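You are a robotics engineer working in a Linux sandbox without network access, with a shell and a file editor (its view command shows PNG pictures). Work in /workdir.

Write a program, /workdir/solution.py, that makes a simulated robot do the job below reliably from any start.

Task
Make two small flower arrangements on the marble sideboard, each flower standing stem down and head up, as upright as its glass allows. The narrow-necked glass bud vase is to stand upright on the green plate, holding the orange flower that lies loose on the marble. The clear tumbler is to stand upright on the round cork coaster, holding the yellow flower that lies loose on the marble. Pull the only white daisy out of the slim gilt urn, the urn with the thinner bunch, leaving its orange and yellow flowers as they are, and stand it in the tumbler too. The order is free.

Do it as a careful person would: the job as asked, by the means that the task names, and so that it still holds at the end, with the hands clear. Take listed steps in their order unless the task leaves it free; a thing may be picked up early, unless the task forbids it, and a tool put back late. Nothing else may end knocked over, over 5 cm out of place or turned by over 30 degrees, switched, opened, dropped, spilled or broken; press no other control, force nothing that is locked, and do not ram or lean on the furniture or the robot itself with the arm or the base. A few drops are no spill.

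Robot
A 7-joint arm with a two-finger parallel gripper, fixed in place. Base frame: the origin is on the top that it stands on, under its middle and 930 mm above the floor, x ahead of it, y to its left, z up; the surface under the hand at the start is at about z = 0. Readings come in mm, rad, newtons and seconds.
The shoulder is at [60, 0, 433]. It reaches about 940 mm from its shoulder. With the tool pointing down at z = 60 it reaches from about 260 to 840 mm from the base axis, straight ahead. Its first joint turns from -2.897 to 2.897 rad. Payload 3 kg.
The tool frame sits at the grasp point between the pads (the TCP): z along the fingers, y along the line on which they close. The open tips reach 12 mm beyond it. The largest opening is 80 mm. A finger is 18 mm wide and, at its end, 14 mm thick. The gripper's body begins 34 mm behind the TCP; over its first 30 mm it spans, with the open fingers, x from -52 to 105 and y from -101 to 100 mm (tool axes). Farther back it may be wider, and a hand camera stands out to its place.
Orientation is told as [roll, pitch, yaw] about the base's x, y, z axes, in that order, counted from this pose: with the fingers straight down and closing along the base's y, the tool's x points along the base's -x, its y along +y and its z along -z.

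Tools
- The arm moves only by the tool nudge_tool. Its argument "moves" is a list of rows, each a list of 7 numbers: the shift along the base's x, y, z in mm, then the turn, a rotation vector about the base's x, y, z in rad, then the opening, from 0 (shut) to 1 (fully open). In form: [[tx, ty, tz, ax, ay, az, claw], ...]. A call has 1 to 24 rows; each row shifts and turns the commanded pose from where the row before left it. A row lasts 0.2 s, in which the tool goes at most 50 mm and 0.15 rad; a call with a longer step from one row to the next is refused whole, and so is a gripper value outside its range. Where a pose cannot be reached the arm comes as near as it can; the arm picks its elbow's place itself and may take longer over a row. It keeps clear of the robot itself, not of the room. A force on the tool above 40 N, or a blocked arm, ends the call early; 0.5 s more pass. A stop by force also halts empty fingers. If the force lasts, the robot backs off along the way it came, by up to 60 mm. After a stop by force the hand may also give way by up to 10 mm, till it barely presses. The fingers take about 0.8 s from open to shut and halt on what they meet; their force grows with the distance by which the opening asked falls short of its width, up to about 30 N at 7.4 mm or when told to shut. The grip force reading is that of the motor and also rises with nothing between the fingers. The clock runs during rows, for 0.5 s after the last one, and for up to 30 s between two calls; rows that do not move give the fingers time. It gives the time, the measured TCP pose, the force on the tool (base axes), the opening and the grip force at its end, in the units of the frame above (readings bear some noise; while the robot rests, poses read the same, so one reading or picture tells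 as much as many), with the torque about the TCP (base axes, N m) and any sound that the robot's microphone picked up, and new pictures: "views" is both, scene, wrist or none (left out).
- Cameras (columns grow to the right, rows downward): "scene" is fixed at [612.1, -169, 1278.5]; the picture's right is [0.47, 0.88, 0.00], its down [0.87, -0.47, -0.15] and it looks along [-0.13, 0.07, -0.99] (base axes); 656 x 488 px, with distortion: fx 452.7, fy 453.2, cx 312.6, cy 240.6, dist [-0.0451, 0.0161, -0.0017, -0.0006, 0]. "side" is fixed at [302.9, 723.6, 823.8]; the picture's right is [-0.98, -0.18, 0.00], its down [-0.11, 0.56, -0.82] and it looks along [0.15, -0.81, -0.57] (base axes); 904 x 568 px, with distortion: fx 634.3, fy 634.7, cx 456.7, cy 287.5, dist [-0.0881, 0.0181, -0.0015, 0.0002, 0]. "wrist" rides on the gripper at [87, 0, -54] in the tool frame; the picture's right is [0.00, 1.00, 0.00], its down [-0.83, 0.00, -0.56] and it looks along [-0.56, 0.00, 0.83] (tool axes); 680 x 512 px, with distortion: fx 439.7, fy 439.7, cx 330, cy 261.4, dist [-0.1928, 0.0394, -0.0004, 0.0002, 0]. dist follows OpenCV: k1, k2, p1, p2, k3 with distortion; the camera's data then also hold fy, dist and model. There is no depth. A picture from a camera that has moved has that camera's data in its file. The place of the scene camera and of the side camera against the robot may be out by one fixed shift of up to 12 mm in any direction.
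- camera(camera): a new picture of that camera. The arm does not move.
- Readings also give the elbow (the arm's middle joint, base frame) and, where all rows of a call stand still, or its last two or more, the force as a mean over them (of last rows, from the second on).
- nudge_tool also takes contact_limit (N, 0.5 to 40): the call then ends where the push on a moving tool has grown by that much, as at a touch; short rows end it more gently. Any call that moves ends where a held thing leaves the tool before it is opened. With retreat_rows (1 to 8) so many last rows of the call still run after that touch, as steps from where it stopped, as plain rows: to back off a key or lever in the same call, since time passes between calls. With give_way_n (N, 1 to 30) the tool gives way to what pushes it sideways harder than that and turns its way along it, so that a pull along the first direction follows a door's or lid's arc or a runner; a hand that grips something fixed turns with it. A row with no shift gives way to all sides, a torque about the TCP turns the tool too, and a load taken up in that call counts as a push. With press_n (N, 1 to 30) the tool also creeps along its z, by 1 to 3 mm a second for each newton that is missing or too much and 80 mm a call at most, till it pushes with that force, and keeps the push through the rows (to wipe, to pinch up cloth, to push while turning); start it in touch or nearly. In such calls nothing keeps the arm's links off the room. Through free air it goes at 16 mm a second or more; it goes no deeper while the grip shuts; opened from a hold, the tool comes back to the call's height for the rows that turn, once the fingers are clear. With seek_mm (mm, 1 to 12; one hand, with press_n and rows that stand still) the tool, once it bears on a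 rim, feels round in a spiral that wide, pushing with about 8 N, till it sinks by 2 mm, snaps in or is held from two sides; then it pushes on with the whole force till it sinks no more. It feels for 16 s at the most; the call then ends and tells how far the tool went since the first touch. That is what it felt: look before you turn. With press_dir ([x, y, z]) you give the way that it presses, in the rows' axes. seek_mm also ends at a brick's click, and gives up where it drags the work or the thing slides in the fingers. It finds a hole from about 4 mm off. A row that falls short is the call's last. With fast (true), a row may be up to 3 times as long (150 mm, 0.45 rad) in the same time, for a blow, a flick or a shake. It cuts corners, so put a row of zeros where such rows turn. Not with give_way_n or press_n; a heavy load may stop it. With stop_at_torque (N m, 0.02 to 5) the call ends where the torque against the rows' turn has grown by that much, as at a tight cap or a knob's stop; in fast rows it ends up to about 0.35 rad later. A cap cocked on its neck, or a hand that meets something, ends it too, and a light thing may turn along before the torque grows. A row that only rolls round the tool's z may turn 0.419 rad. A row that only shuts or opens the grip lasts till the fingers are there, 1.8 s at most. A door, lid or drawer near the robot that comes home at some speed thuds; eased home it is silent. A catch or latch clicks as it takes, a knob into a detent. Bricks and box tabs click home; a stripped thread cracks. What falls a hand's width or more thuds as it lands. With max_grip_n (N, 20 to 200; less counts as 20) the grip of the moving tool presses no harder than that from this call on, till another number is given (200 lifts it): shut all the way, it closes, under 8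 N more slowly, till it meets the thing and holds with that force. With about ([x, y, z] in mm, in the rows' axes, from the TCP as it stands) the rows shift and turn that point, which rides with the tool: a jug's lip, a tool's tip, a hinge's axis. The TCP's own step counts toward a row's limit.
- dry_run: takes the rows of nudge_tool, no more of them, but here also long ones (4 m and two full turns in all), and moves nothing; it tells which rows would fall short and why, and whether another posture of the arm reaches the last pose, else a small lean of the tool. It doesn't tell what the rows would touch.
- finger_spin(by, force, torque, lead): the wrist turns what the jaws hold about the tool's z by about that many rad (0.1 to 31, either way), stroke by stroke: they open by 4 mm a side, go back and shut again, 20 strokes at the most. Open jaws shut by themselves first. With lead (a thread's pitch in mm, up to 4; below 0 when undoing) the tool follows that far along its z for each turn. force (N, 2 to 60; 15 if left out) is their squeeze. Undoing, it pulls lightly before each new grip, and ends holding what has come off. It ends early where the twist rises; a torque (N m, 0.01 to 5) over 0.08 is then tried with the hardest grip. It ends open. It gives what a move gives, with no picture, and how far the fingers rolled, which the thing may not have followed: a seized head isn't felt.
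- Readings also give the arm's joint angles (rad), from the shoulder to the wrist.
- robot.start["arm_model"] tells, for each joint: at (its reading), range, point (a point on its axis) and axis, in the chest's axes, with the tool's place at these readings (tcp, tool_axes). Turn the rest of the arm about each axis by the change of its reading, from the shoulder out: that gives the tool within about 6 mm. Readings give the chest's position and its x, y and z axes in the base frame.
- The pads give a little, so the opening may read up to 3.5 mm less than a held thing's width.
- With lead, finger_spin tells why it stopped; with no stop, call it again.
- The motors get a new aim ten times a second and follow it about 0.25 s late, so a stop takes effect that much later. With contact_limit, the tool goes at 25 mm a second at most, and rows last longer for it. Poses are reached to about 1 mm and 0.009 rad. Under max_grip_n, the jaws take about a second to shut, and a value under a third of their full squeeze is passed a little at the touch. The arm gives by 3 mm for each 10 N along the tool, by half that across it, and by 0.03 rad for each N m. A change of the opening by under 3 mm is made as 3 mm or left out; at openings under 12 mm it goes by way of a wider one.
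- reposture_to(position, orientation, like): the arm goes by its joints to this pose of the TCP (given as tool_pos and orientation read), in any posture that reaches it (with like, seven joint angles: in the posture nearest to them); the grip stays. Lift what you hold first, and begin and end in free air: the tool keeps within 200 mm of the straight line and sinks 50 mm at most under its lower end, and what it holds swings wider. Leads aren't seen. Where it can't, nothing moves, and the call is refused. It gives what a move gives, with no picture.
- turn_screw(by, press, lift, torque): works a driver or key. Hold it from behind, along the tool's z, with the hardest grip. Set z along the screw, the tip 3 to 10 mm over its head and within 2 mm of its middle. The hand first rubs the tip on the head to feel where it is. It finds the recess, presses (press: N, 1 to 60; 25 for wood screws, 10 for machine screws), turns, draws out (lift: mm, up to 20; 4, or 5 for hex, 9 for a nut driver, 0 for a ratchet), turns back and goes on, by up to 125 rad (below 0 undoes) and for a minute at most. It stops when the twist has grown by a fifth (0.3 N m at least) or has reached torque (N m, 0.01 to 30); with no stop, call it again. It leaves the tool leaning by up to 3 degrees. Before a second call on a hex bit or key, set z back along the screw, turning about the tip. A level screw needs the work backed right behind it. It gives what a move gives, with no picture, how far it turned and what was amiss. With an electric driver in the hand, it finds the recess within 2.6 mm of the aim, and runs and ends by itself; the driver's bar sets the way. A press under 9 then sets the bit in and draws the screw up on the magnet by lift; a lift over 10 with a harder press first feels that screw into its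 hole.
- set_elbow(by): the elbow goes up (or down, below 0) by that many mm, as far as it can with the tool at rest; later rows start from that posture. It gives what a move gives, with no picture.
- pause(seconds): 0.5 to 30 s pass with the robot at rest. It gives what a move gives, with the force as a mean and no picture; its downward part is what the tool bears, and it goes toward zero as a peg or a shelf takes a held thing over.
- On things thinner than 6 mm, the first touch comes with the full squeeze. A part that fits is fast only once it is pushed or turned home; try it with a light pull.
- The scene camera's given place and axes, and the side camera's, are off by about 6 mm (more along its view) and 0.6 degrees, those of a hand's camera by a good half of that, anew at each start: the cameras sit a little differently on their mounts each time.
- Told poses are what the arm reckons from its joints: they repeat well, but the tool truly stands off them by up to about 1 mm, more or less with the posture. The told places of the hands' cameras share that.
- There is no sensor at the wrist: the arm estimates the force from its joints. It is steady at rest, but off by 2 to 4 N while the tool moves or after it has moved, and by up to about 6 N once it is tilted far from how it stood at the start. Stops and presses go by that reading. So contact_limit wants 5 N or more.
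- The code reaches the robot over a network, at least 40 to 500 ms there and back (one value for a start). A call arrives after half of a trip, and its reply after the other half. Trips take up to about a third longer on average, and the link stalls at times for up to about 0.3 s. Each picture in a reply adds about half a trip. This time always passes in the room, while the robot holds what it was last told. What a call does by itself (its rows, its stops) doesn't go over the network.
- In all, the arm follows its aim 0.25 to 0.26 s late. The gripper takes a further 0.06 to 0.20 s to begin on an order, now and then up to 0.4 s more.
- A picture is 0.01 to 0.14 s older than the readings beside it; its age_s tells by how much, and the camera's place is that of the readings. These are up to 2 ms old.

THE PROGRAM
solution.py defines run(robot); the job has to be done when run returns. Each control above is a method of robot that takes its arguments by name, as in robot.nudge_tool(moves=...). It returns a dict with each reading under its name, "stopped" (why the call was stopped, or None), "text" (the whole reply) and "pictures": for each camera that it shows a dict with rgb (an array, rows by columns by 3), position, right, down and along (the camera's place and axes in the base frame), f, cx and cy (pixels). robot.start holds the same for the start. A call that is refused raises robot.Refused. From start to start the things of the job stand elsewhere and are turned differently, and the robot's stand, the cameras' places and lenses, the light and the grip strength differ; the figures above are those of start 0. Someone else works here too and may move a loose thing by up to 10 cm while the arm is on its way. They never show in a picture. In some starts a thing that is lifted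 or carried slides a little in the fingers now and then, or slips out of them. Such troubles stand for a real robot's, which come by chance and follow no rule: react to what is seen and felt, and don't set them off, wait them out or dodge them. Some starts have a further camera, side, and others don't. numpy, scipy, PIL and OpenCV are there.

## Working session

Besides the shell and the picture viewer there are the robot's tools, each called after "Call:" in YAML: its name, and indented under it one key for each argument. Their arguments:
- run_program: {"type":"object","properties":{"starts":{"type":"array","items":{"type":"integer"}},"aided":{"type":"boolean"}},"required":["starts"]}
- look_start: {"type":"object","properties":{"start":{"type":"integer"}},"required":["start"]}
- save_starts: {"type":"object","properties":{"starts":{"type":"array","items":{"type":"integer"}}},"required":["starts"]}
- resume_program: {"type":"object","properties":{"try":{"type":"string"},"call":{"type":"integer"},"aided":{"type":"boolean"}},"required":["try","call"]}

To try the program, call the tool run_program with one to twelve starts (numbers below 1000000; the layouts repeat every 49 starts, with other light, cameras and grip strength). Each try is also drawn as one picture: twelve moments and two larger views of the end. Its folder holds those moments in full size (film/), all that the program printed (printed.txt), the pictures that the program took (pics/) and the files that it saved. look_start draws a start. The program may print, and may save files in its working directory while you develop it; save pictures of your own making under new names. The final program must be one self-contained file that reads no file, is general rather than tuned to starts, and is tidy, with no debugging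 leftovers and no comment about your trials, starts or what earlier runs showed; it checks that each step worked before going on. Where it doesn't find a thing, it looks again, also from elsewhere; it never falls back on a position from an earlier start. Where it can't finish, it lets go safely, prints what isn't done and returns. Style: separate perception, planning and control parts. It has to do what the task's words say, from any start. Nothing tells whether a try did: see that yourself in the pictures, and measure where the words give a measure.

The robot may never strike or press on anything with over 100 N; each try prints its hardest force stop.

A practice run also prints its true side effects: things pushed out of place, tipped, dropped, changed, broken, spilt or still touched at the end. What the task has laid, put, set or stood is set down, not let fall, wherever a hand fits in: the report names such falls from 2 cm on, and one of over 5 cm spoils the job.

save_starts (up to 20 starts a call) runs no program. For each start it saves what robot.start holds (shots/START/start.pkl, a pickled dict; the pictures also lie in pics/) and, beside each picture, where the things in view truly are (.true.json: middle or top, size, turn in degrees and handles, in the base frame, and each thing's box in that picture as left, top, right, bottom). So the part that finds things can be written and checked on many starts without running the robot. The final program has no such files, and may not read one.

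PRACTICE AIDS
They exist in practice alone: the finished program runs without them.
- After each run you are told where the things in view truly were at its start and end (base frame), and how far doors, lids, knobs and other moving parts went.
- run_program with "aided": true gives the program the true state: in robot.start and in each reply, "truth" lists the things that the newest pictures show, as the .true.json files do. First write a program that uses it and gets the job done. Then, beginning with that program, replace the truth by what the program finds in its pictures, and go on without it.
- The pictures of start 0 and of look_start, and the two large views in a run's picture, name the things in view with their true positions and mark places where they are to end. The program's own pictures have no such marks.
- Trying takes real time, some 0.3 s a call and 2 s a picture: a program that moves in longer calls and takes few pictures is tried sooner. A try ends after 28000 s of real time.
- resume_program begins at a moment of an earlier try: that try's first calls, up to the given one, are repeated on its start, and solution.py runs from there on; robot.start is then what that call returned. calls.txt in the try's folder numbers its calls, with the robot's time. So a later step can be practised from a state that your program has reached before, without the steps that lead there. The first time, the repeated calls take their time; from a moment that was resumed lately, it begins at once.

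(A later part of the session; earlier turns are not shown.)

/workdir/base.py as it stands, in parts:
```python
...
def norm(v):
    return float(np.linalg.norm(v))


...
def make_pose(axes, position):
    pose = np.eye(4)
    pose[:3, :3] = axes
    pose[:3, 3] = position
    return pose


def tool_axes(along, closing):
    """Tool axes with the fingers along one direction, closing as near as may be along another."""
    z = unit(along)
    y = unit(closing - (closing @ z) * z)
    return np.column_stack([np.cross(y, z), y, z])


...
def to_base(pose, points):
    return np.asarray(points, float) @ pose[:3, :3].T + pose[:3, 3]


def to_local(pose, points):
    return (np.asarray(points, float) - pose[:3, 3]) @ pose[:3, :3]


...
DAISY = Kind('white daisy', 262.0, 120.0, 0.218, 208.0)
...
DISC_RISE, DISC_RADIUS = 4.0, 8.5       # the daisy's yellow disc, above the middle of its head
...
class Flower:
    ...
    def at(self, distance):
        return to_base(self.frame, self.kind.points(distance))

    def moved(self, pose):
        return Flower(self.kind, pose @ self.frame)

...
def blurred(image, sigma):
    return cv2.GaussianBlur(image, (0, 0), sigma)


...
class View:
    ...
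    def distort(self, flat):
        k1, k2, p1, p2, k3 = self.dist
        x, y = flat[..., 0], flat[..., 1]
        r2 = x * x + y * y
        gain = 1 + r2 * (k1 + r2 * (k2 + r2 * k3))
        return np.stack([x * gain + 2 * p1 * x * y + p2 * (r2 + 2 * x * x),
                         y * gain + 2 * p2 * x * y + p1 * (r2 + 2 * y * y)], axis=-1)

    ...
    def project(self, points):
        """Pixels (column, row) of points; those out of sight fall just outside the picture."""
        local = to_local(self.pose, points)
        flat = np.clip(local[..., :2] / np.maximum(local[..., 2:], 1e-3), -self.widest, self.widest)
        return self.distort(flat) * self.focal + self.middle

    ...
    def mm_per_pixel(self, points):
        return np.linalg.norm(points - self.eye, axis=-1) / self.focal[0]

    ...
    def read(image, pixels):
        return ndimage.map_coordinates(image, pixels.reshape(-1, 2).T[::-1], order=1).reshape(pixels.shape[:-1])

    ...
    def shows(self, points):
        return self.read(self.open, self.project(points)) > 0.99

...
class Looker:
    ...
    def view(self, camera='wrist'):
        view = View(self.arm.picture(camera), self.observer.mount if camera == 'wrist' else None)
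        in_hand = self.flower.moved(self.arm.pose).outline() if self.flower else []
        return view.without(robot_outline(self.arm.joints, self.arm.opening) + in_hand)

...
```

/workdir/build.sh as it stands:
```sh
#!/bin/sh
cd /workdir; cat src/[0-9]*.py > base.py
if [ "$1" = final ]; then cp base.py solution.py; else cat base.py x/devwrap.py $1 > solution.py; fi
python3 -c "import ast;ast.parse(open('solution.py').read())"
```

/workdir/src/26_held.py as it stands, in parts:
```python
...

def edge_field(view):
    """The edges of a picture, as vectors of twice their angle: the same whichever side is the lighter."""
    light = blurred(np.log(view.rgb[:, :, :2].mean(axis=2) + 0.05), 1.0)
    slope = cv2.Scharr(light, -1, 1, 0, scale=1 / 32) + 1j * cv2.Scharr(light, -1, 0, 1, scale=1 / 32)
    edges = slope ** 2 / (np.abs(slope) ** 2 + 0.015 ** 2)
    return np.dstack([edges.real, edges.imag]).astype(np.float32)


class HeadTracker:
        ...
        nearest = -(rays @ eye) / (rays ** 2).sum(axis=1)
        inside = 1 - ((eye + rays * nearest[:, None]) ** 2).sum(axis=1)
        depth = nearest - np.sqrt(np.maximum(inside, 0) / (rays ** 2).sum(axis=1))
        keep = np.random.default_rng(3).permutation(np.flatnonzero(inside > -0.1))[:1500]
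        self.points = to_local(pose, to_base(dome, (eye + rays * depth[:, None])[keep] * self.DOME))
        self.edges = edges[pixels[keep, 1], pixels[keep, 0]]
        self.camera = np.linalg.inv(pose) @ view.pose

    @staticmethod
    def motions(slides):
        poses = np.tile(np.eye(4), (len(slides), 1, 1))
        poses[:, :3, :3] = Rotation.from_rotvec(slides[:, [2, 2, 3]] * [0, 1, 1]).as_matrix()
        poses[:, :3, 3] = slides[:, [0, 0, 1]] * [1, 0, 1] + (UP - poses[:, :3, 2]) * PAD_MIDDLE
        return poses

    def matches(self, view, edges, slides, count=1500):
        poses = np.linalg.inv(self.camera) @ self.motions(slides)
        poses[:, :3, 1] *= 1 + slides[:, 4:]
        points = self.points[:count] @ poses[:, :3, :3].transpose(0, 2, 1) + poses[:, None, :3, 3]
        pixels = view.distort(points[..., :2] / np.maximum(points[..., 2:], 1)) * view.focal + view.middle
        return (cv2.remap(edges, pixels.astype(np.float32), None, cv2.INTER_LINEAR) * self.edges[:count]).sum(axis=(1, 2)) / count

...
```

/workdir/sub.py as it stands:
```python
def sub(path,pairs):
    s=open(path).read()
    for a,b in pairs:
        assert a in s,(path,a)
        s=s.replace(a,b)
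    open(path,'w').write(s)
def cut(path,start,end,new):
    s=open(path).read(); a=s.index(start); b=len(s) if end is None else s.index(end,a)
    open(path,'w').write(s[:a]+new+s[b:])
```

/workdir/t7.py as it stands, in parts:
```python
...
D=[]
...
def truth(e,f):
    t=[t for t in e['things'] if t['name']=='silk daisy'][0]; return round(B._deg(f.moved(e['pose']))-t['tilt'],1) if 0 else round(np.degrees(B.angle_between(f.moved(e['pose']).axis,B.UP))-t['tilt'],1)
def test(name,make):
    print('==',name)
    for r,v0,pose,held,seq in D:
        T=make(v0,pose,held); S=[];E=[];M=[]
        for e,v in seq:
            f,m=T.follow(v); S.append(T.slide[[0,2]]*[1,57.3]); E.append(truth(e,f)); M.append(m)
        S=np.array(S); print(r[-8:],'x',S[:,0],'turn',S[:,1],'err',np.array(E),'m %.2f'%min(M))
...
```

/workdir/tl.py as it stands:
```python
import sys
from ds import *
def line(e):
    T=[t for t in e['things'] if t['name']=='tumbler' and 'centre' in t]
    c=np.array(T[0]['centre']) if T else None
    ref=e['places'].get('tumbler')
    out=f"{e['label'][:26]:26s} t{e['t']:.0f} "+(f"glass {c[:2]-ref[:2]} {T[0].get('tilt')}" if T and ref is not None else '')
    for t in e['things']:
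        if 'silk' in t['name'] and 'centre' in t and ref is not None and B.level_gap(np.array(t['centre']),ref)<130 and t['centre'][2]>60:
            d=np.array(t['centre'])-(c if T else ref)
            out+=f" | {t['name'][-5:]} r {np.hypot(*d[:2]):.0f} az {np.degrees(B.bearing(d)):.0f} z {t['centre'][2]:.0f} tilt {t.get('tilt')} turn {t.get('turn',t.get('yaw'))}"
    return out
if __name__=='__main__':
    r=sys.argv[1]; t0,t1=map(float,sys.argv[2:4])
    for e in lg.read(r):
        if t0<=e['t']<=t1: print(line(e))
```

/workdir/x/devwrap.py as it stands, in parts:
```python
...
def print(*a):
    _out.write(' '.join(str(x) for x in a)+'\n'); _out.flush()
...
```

```bash
cd /workdir && python - <<'E'
from sub import *
cut('src/26_held.py','def edge_field','    @staticmethod\n    def motions','''def edge_field(view, kind):
    """The edges of a picture, as vectors of twice their angle: the same whichever side is the lighter."""
    light = blurred(np.log((view.rgb[:, :, 2] if kind is DAISY else view.rgb[:, :, :2].mean(axis=2)) + 0.05), 1.0)
    slope = cv2.Scharr(light, -1, 1, 0, scale=1 / 32) + 1j * cv2.Scharr(light, -1, 0, 1, scale=1 / 32)
    edges = slope ** 2 / (np.abs(slope) ** 2 + 0.015 ** 2)
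    return np.dstack([edges.real, edges.imag]).astype(np.float32)


def disc_near(view, point):
    """The pixel at the middle of a daisy's disc that is about at some point, if one shows."""
    discs = view.discs[np.abs(np.log(view.discs[:, 2] * view.mm_per_pixel(point) / DISC_RADIUS)) < 0.3, :2]
    away = np.linalg.norm(discs - view.project(point), axis=1) * view.mm_per_pixel(point)
    return discs[np.argmin(away)] if (away < 2 * DISC_RADIUS).any() else None


class HeadTracker:
    """Tells how a flower has slid between the pads since it was gripped, from the edges of its petals and its disc.

    A slide is a shift along the tool's x and z, a turn about its y and z at the pads' middle,
    and the share by which the head has widened between the fingers.
    """

    DOME, DOME_SUNK = np.array([35.0, 21.0, 13.0]), 5.0     # half sizes of a head between the fingers
    LIKELY = np.array([4.0, 0.3, 0.12, 0.005, 0.03])

    def __init__(self, view, pose, held):
        self.held, self.slide = held, np.zeros(5)
        self.camera = np.linalg.inv(pose) @ view.pose
        dome = pose @ make_pose(tool_axes(held.upper_axis, np.array([0, 1.0, 0])), held.at(held.kind.length - self.DOME_SUNK))
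        edges = edge_field(view, held.kind)
        colour = np.maximum(view.petal, view.marble * (held.kind is DAISY))
        pixels = np.argwhere((np.linalg.norm(edges, axis=2) > 0.6) & (blurred(colour, 1.5) > 0.25))[:, ::-1]
        eye, rays = to_local(dome, view.eye) / self.DOME, view.rays(pixels) @ dome[:3, :3] / self.DOME
        nearest = -(rays @ eye) / (rays ** 2).sum(axis=1)
        inside = 1 - ((eye + rays * nearest[:, None]) ** 2).sum(axis=1)
        depth = nearest - np.sqrt(np.maximum(inside, 0) / (rays ** 2).sum(axis=1))
        keep = np.random.default_rng(3).permutation(np.flatnonzero(inside > -0.1))[:1500]
        self.points = to_local(pose, to_base(dome, (eye + rays * depth[:, None])[keep] * self.DOME))
        self.edges = edges[pixels[keep, 1], pixels[keep, 0]]
        top = to_base(pose, held.at(held.kind.length + DISC_RISE))
        pixel = disc_near(view, top) if held.kind is DAISY else None
        self.disc = None if pixel is None else to_local(pose, view.eye + view.rays(pixel) * norm(top - view.eye))

''')
cut('src/26_held.py','    def matches(',None,'') if 0 else None
s=open('src/26_held.py').read(); i=s.index('    def matches(')
s=s[:i]+'''    def pixels(self, view, points, slides):
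        poses = np.linalg.inv(self.camera) @ self.motions(slides)
        poses[:, :3, 1] *= 1 + slides[:, 4:]
        points = points @ poses[:, :3, :3].transpose(0, 2, 1) + poses[:, None, :3, 3]
        return (view.distort(points[..., :2] / np.maximum(points[..., 2:], 1)) * view.focal + view.middle).astype(np.float32)

    def matches(self, view, edges, slides, count=1500):
        found = cv2.remap(edges, self.pixels(view, self.points[:count], slides), None, cv2.INTER_LINEAR)
        return (found * self.edges[:count]).sum(axis=(1, 2)) / count

    def best_slide(self, view, edges, disc):
        random = np.random.default_rng(4)
        slides = self.slide + np.vstack([np.zeros(5), random.normal(size=(3000, 5)) * self.LIKELY * 1.3])
        for blur in (5.0, 3.5, 2.5, 1.5, 1.0, 0.7, 0.5):
            scores = self.matches(view, blurred(edges, blur) - blurred(edges, 4 * blur + 4), slides, 500 if blur > 2 else 1500)
            scores *= 1 - 0.015 * ((slides / self.LIKELY) ** 2).sum(axis=1)
            if disc is not None:
                scores /= 1 + ((self.pixels(view, self.disc[None], slides)[:, 0, 1] - disc[1]) / (4 + blur)) ** 2
            kept = slides[np.argsort(-scores)[:int(2 + 3 * blur)]]
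            shake = random.normal(size=(400, 5)) * random.random((400, 1)) * [0.2, 0.08, 0.008, 0.002, 0.01] * blur
            shake[:, 2] += shake[:, 0] * 0.013
            slides = np.vstack([kept, kept[random.integers(len(kept), size=400)] + shake])
        return slides[0]

    def follow(self, view):
        """The flower in the tool frame as a new picture shows it, and how well its edges match."""
        edges, disc = edge_field(view, self.held.kind), None
        if self.disc is not None:
            last = to_base(view.pose @ np.linalg.inv(self.camera) @ self.motions(self.slide[None])[0], self.disc)
            disc = disc_near(view, last)
        if disc is None or abs(disc[1] - view.project(last)[1]) > 3.0:
            self.slide = self.best_slide(view, edges, disc)
        return self.held.moved(self.motions(self.slide[None])[0]), float(self.matches(view, edges, self.slide[None])[0])


'''
open('src/26_held.py','w').write(s)
E
./build.sh; cat > t8.py <<'E'
from t7 import *
print([B.HeadTracker(v0,pose,held).disc for r,v0,pose,held,seq in D])
test('new',B.HeadTracker)
E
python t8.py
```

```text
[array([ 42.8,   0.4, -18.9]), array([ 43. ,  -1.5, -18.4]), array([ 42.6,  -0.6, -19.9]), array([ 41.2,  -0.5, -21.4]), array([ 42.3,  -0.6, -19.9]), array([ 42.3,   0.3, -19.2]), array([ 42.7,   0.4, -18.4]), array([ 43. ,  -1.9, -19. ])]
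== new
4_start1 x [0.  0.5 0.5 0.5 0.5 0.5 0.5 0.5] turn [ 0.  -8.9 -8.9 -8.9 -8.9 -8.9 -8.9 -8.9] err [ 0.   2.  -1.6 -2.2 -1.8 -1.6 -1.5 -1.4] m 0.17
4_start2 x [0. 0. 0. 0. 0. 0. 0. 0.] turn [0. 0. 0. 0. 0. 0. 0. 0.] err [-0.1  0.2  0.8 -0.   0.8 -0.1  0.2  0.2] m 0.17
4_start3 x [ 0.   0.  -0.8 -0.5 -0.5 -0.5 -0.5 -0.5 -0.5 -0.5] turn [ 0.   0.  -2.  -0.6 -0.6 -0.6 -0.6 -0.6 -0.6 -0.6] err [-0.3 -0.1 -1.2  0.1 -0.4 -0.5 -0.1 -0.5  0.  -0.8] m 0.13
4_start4 x [0. 0. 0. 0. 0. 0.] turn [0. 0. 0. 0. 0. 0.] err [-0.3 -0.4 -0.4 -0.4 -0.4 -0.4] m 0.20
4_start5 x [0. 0. 0. 0. 0. 0.] turn [0. 0. 0. 0. 0. 0.] err [-0.7 -0.1 -0.1 -0.1 -0.1 -0.2] m 0.20
4_start6 x [-0.4 -0.4 -0.4 -0.4 -0.4 -0.4 -0.4] turn [-0.7 -0.7 -0.7 -0.7 -0.7 -0.7 -0.7] err [ 0.3  0.4 -0.2 -0.2 -0.8 -0.7 -1. ] m 0.17
2_start1 x [ 0.  -2.2 -2.2 -2.2 -2.2 -2.2] turn [ 0.  -7.2 -7.2 -7.2 -7.2 -7.2] err [-0.5  3.1  3.1  3.6  3.6  3.6] m 0.20
2_start2 x [0. 0. 0. 0. 0. 0. 0. 0. 0.] turn [0. 0. 0. 0. 0. 0. 0. 0. 0.] err [ 0.1  0.1  0.4  0.6  0.2  0.7 -0.1  0.6  0.6] m 0.13
```

```bash
cd /workdir && cat > t8.py <<'E'
from t7 import *
for r,v0,pose,held,seq in (D[0],D[6]):
    print(r,'no-slide err',[truth(e,held) for e,v in seq])
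    print('   centre in tool',[B.to_local(e['pose'],np.array([t for t in e['things'] if t['name']=='silk daisy'][0]['centre'])) for e,v in seq][:5])
    print('   disc rows',[np.round(B.disc_near(v,B.to_base(e['pose'],[43,0,-19]))[1],1) for e,v in seq])
    for dome,sunk in (((35,21,13),5),((35,21,5),0),((35,21,2),-2),((35,21,2),3),((35,21,1),-6)):
        B.HeadTracker.DOME=np.array(dome,float); B.HeadTracker.DOME_SUNK=sunk
        out=[]
        for e,v in seq[1:6]:
            T=B.HeadTracker(v0,pose,held); f,m=T.follow(v); out.append('(%.1f %.1f e%.1f m%.2f)'%(T.slide[0],T.slide[2]*57.3,truth(e,f),m))
        print('  ',dome,sunk,*out)
E
python t8.py
```

```text
runs/024_start1 no-slide err [np.float64(0.0), np.float64(-6.8), np.float64(7.2), np.float64(6.6), np.float64(7.0), np.float64(7.2), np.float64(7.3), np.float64(7.4)]
   centre in tool [array([-54.9,   3.7,  61.9]), array([-62.6,   2.6,  59.7]), array([-62.1,   2. ,  59.6]), array([-62.2,   3.1,  60.3]), array([-62.1,   2.8,  60. ])]
   disc rows [np.float64(400.4), np.float64(337.7), np.float64(337.7), np.float64(337.6), np.float64(337.7), np.float64(337.6), np.float64(337.7), np.float64(337.6)]
   (35, 21, 13) 5 (0.5 -8.9 e2.0 m0.20) (0.6 -8.8 e-1.5 m0.20) (0.7 -8.5 e-1.9 m0.19) (0.8 -8.4 e-1.3 m0.19) (0.9 -8.5 e-1.2 m0.19)
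   (35, 21, 5) 0 (0.8 -8.7 e1.8 m0.22) (0.1 -9.3 e-2.0 m0.21) (0.1 -9.2 e-2.5 m0.20) (0.2 -8.9 e-1.8 m0.21) (0.2 -9.2 e-1.9 m0.20)
   (35, 21, 2) -2 (0.4 -9.3 e2.5 m0.20) (-0.2 -9.6 e-2.3 m0.20) (-0.5 -10.1 e-3.4 m0.19) (0.3 -9.5 e-2.4 m0.19) (-0.1 -9.6 e-2.3 m0.17)
   (35, 21, 2) 3 (2.0 -7.6 e0.7 m0.16) (1.5 -7.8 e-0.5 m0.17) (1.5 -7.8 e-1.1 m0.16) (2.0 -7.6 e-0.5 m0.16) (1.6 -8.0 e-0.7 m0.16)
   (35, 21, 1) -6 (-1.0 -10.3 e3.4 m0.17) (-1.2 -10.2 e-2.9 m0.18) (-2.0 -11.1 e-4.4 m0.17) (-1.8 -11.0 e-3.8 m0.17) (-2.1 -11.2 e-3.9 m0.17)
runs/022_start1 no-slide err [np.float64(-0.5), np.float64(-3.8), np.float64(-3.8), np.float64(-3.6), np.float64(-3.6), np.float64(-3.6)]
   centre in tool [array([-55.9,   3. ,  62. ]), array([-61.9,   2.8,  61.7]), array([-61.9,   2.8,  61.7]), array([-61.8,   2.7,  61.5]), array([-61.8,   2.7,  61.5])]
   disc rows [np.float64(399.6), np.float64(364.9), np.float64(364.8), np.float64(364.8), np.float64(364.9), np.float64(364.8)]
   (35, 21, 13) 5 (-2.2 -7.2 e3.1 m0.20) (-2.3 -7.0 e3.0 m0.21) (-2.9 -7.8 e4.2 m0.22) (-2.7 -7.4 e3.8 m0.23) (-2.6 -7.4 e3.8 m0.22)
   (35, 21, 5) 0 (-2.0 -7.0 e2.9 m0.16) (-2.5 -7.5 e3.4 m0.16) (-3.2 -7.9 e4.3 m0.19) (-3.4 -8.1 e4.5 m0.20) (-2.5 -7.3 e3.7 m0.19)
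   (35, 21, 2) -2 (-0.7 -5.8 e1.8 m0.17) (-0.8 -5.6 e1.6 m0.17) (-0.4 -5.1 e1.5 m0.18) (-0.2 -5.4 e1.8 m0.19) (-0.5 -5.7 e2.1 m0.18)
   (35, 21, 2) 3 (0.1 -4.7 e0.8 m0.19) (0.2 -4.8 e0.9 m0.19) (0.2 -4.6 e1.0 m0.21) (0.3 -4.7 e1.1 m0.21) (0.3 -4.8 e1.2 m0.20)
   (35, 21, 1) -6 (-3.0 -7.7 e3.6 m0.16) (-3.0 -7.8 e3.7 m0.17) (-3.4 -8.0 e4.4 m0.18) (-4.0 -8.6 e5.0 m0.18) (-3.3 -7.8 e4.2 m0.19)
```

```bash
cd /workdir && awk '/^inspect tumbler t 303/{p=1} p' runs/024_start3/dev.txt | grep -v "^   \[" | grep -v "spot\|shows_fl\|track\|match" | cut -c1-100 | head -42; python tl.py runs/024_start3 380 700 | cut -c1-150 | awk 'NR%2==0'
```

```text
inspect tumbler t 303 cpu 23 mount [ 3.9 -2.1 -3.9 -0.1 -0.  -0.1]
right_flower yellow flower t 316 cpu 24 mount [ 4.  -1.9 -3.3 -0.1 -0.  -0. ]
insert_flower yellow flower t 347 cpu 28 mount [ 4.  -1.9 -3.3 -0.1 -0.  -0. ]
      CHANGED tumbler [ 473. -221.   52.] -> [ 475. -227.   52.] 0
      touch True short 11.2 stopped in row 6: the force on the tool changed by as much as was asked;
inspect tumbler t 374 cpu 30 mount [ 4.  -1.9 -3.3 -0.1 -0.  -0. ]
right_flower white daisy t 386 cpu 31 mount [ 4.1 -1.8 -3.1 -0.1 -0.1  0. ]
insert_flower white daisy t 417 cpu 33 mount [ 4.1 -1.8 -3.1 -0.1 -0.1  0. ]
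      CHANGED tumbler [ 475. -228.   52.] -> [ 486. -224.   52.] 0
      touch True short 5.2 stopped in row 12: the force on the tool changed by as much as was asked;
inspect tumbler t 476 cpu 36 mount [ 4.1 -1.8 -3.1 -0.1 -0.1  0. ]
pick_glass tumbler t 496 cpu 37 mount [ 4.2 -1.5 -2.9 -0.1 -0.   0.1]
      begin a place to look from cost 5.7 posture off 0.10
      begin a place to look from cost 7.5 posture off 0.01
      begin take the tumbler cost 3.8 posture off 0.02
place_glass tumbler t 536 cpu 39 mount [ 2.6 -1.1  3.6 -0.   0.2  0.1]
      true in hand [-31.   33.7  24.6] tilt 2
      lies_still True
      touch True short 15.8 stopped in row 16: the force on the tool changed by as much as was asked
inspect tumbler t 547 cpu 39 mount [ 2.6 -1.1  3.6 -0.   0.2  0.1]
right_flower yellow flower t 560 cpu 40 mount [ 3.3 -1.4  1.2 -0.   0.1  0.1]
      begin take the yellow flower cost 5.3 posture off 0.04
insert_flower yellow flower t 597 cpu 48 mount [ 3.3 -1.4  1.2 -0.   0.1  0.1]
      touch True short 9.6 stopped in row 8: the force on the tool changed by as much as was asked; 
inspect tumbler t 622 cpu 50 mount [ 3.3 -1.4  1.2 -0.   0.1  0.1]
right_flower white daisy t 633 cpu 51 mount [ 3.1 -1.4  1.1 -0.   0.1  0.1]
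insert_flower white daisy t 664 cpu 53 mount [ 3.1 -1.4  1.1 -0.   0.1  0.1]
      CHANGED tumbler [ 471. -237.   52.] -> [ 474. -238.   52.] 0
      touch True short 2.4 stopped in row 14: the force on the tool changed by as much as was asked;
inspect tumbler t 727 cpu 57 mount [ 3.1 -1.4  1.1 -0.   0.1  0.1]
      begin a place to look from cost 2.7 posture off 0.06
Setback: not seen in the tumbler: white daisy.
search  t 756 cpu 59 mount [ 2.9 -1.2  1.2  0.   0.1  0.1]
inspect tumbler t 774 cpu 62 mount [ 2.9 -1.2  1.2  0.   0.1  0.1]
pick_flower white daisy t 786 cpu 63 mount [ 2.7 -1.1  1.1  0.   0.2  0.1]
      begin a place to look from cost 4.5 posture off 0.05
      begin take the white daisy cost 3.3 posture off 0.05
insert_flower white daisy t 810 cpu 64 mount [ 2.7 -1.1  1.1  0.   0.2  0.1]
Setback: no way was found to the tumbler.
insert_flower white daisy t 818 cpu 65 mount [ 2.4 -1.3  0.5  0.   0.2  0. ]
Setback: no way was found to the tumbler.
insert_flower white daisy t 823 cpu 66 mount [ 2.2 -1.3  0.4 -0.   0.2 -0. ]
66 look<study              t391 glass [ 0.7 -2.9] 0 | daisy r 77 az 96 z 104 tilt 39 turn 141.0 | igold r 37 az -92 z 132 tilt 5 turn -40.0
68 grip_flower<right_flowe t407 glass [ 0.7 -2.9] 0 | daisy r 77 az 96 z 104 tilt 39 turn 141.0 | igold r 37 az -92 z 132 tilt 5 turn -40.0
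70 follow_flower<insert_fl t418 glass [ 0.7 -2.9] 0 | daisy r 93 az 95 z 130 tilt 39 turn 139.0 | igold r 37 az -92 z 132 tilt 5 turn -40.0
72 follow_flower<steer     t454 glass [11.7  1.1] 0 | daisy r 9 az 117 z 171 tilt 16 turn -55.0 | igold r 42 az -126 z 110 tilt 37 turn -16.0
74 follow_flower<steer     t458 glass [11.7  1.1] 0 | daisy r 5 az 127 z 176 tilt 18 turn -55.0 | igold r 42 az -126 z 110 tilt 37 turn -16.0
76 follow_flower<insert_fl t466 glass [11.7  1.1] 0 | daisy r 7 az 106 z 154 tilt 12 turn -57.0 | igold r 42 az -126 z 110 tilt 37 turn -16.0
78 look<locate             t490 glass [11.7  1.1] 0 | daisy r 33 az 81 z 146 tilt 39 turn -28.0 | igold r 42 az -126 z 110 tilt 37 turn -16.0
80 look<locate             t501 glass [3.3 0.6] 0 | daisy r 33 az 81 z 146 tilt 39 turn -28.0 | igold r 42 az -126 z 110 tilt 37 turn -16.0
82 look<locate             t509 glass [3.3 0.6] 0 | daisy r 33 az 81 z 146 tilt 39 turn -28.0 | igold r 42 az -126 z 110 tilt 37 turn -16.0
84 look<locate             t523 glass [ 0.6 -0.7] 0 | daisy r 33 az 81 z 146 tilt 39 turn -28.0 | igold r 42 az -126 z 110 tilt 37 turn -16.0
86 pick_glass              t531 glass [0.2 0.5] 0 | daisy r 33 az 81 z 146 tilt 39 turn -28.0 | igold r 42 az -126 z 110 tilt 37 turn -16.0
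88 lower_glass<place_glass t547 glass [-2.5 -1.8] 0 | daisy r 77 az 89 z 104 tilt 39 turn 135.0 | igold r 40 az -117 z 108 tilt 39 turn -19.0
90 look<locate             t560 glass [1.  1.1] 0 | daisy r 77 az 89 z 104 tilt 39 turn 135.0 | igold r 40 az -117 z 108 tilt 39 turn -19.0
92 look<study              t576 glass [0.2 0.4] 0 | daisy r 77 az 89 z 104 tilt 39 turn 135.0 | igold r 40 az -117 z 108 tilt 39 turn -19.0
94 grip_flower<right_flowe t595 glass [0.2 0.4] 0 | daisy r 77 az 89 z 104 tilt 39 turn 137.0 | igold r 41 az -116 z 108 tilt 39 turn -20.0
96 follow_flower<steer     t606 glass [0.2 0.4] 0 | daisy r 77 az 89 z 104 tilt 39 turn 140.0 | igold r 35 az -105 z 147 tilt 10 turn -27.0
98 follow_flower<insert_fl t613 glass [ 0.2 -1.6] 0 | daisy r 77 az 89 z 104 tilt 39 turn 139.0 | igold r 38 az -105 z 131 tilt 5 turn -27.0
100 look<locate            t633 glass [ 0.2 -2.1] 0 | daisy r 77 az 89 z 104 tilt 39 turn 139.0 | igold r 36 az -106 z 132 tilt 4 turn -27.0
102 look<study             t645 glass [-0.4 -1.2] 0 | daisy r 77 az 89 z 104 tilt 39 turn 139.0 | igold r 36 az -106 z 132 tilt 4 turn -27.0
104 grip_flower<right_flow t662 glass [-0.4 -1.2] 0 | daisy r 77 az 86 z 104 tilt 39 turn 134.0 | igold r 37 az -106 z 132 tilt 4 turn -27.0
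106 follow_flower<steer    t699 glass [ 2.6 -2.2] 0 | daisy r 7 az 27 z 177 tilt 20 turn -62.0 | igold r 37 az -104 z 132 tilt 5 turn -27.0
```

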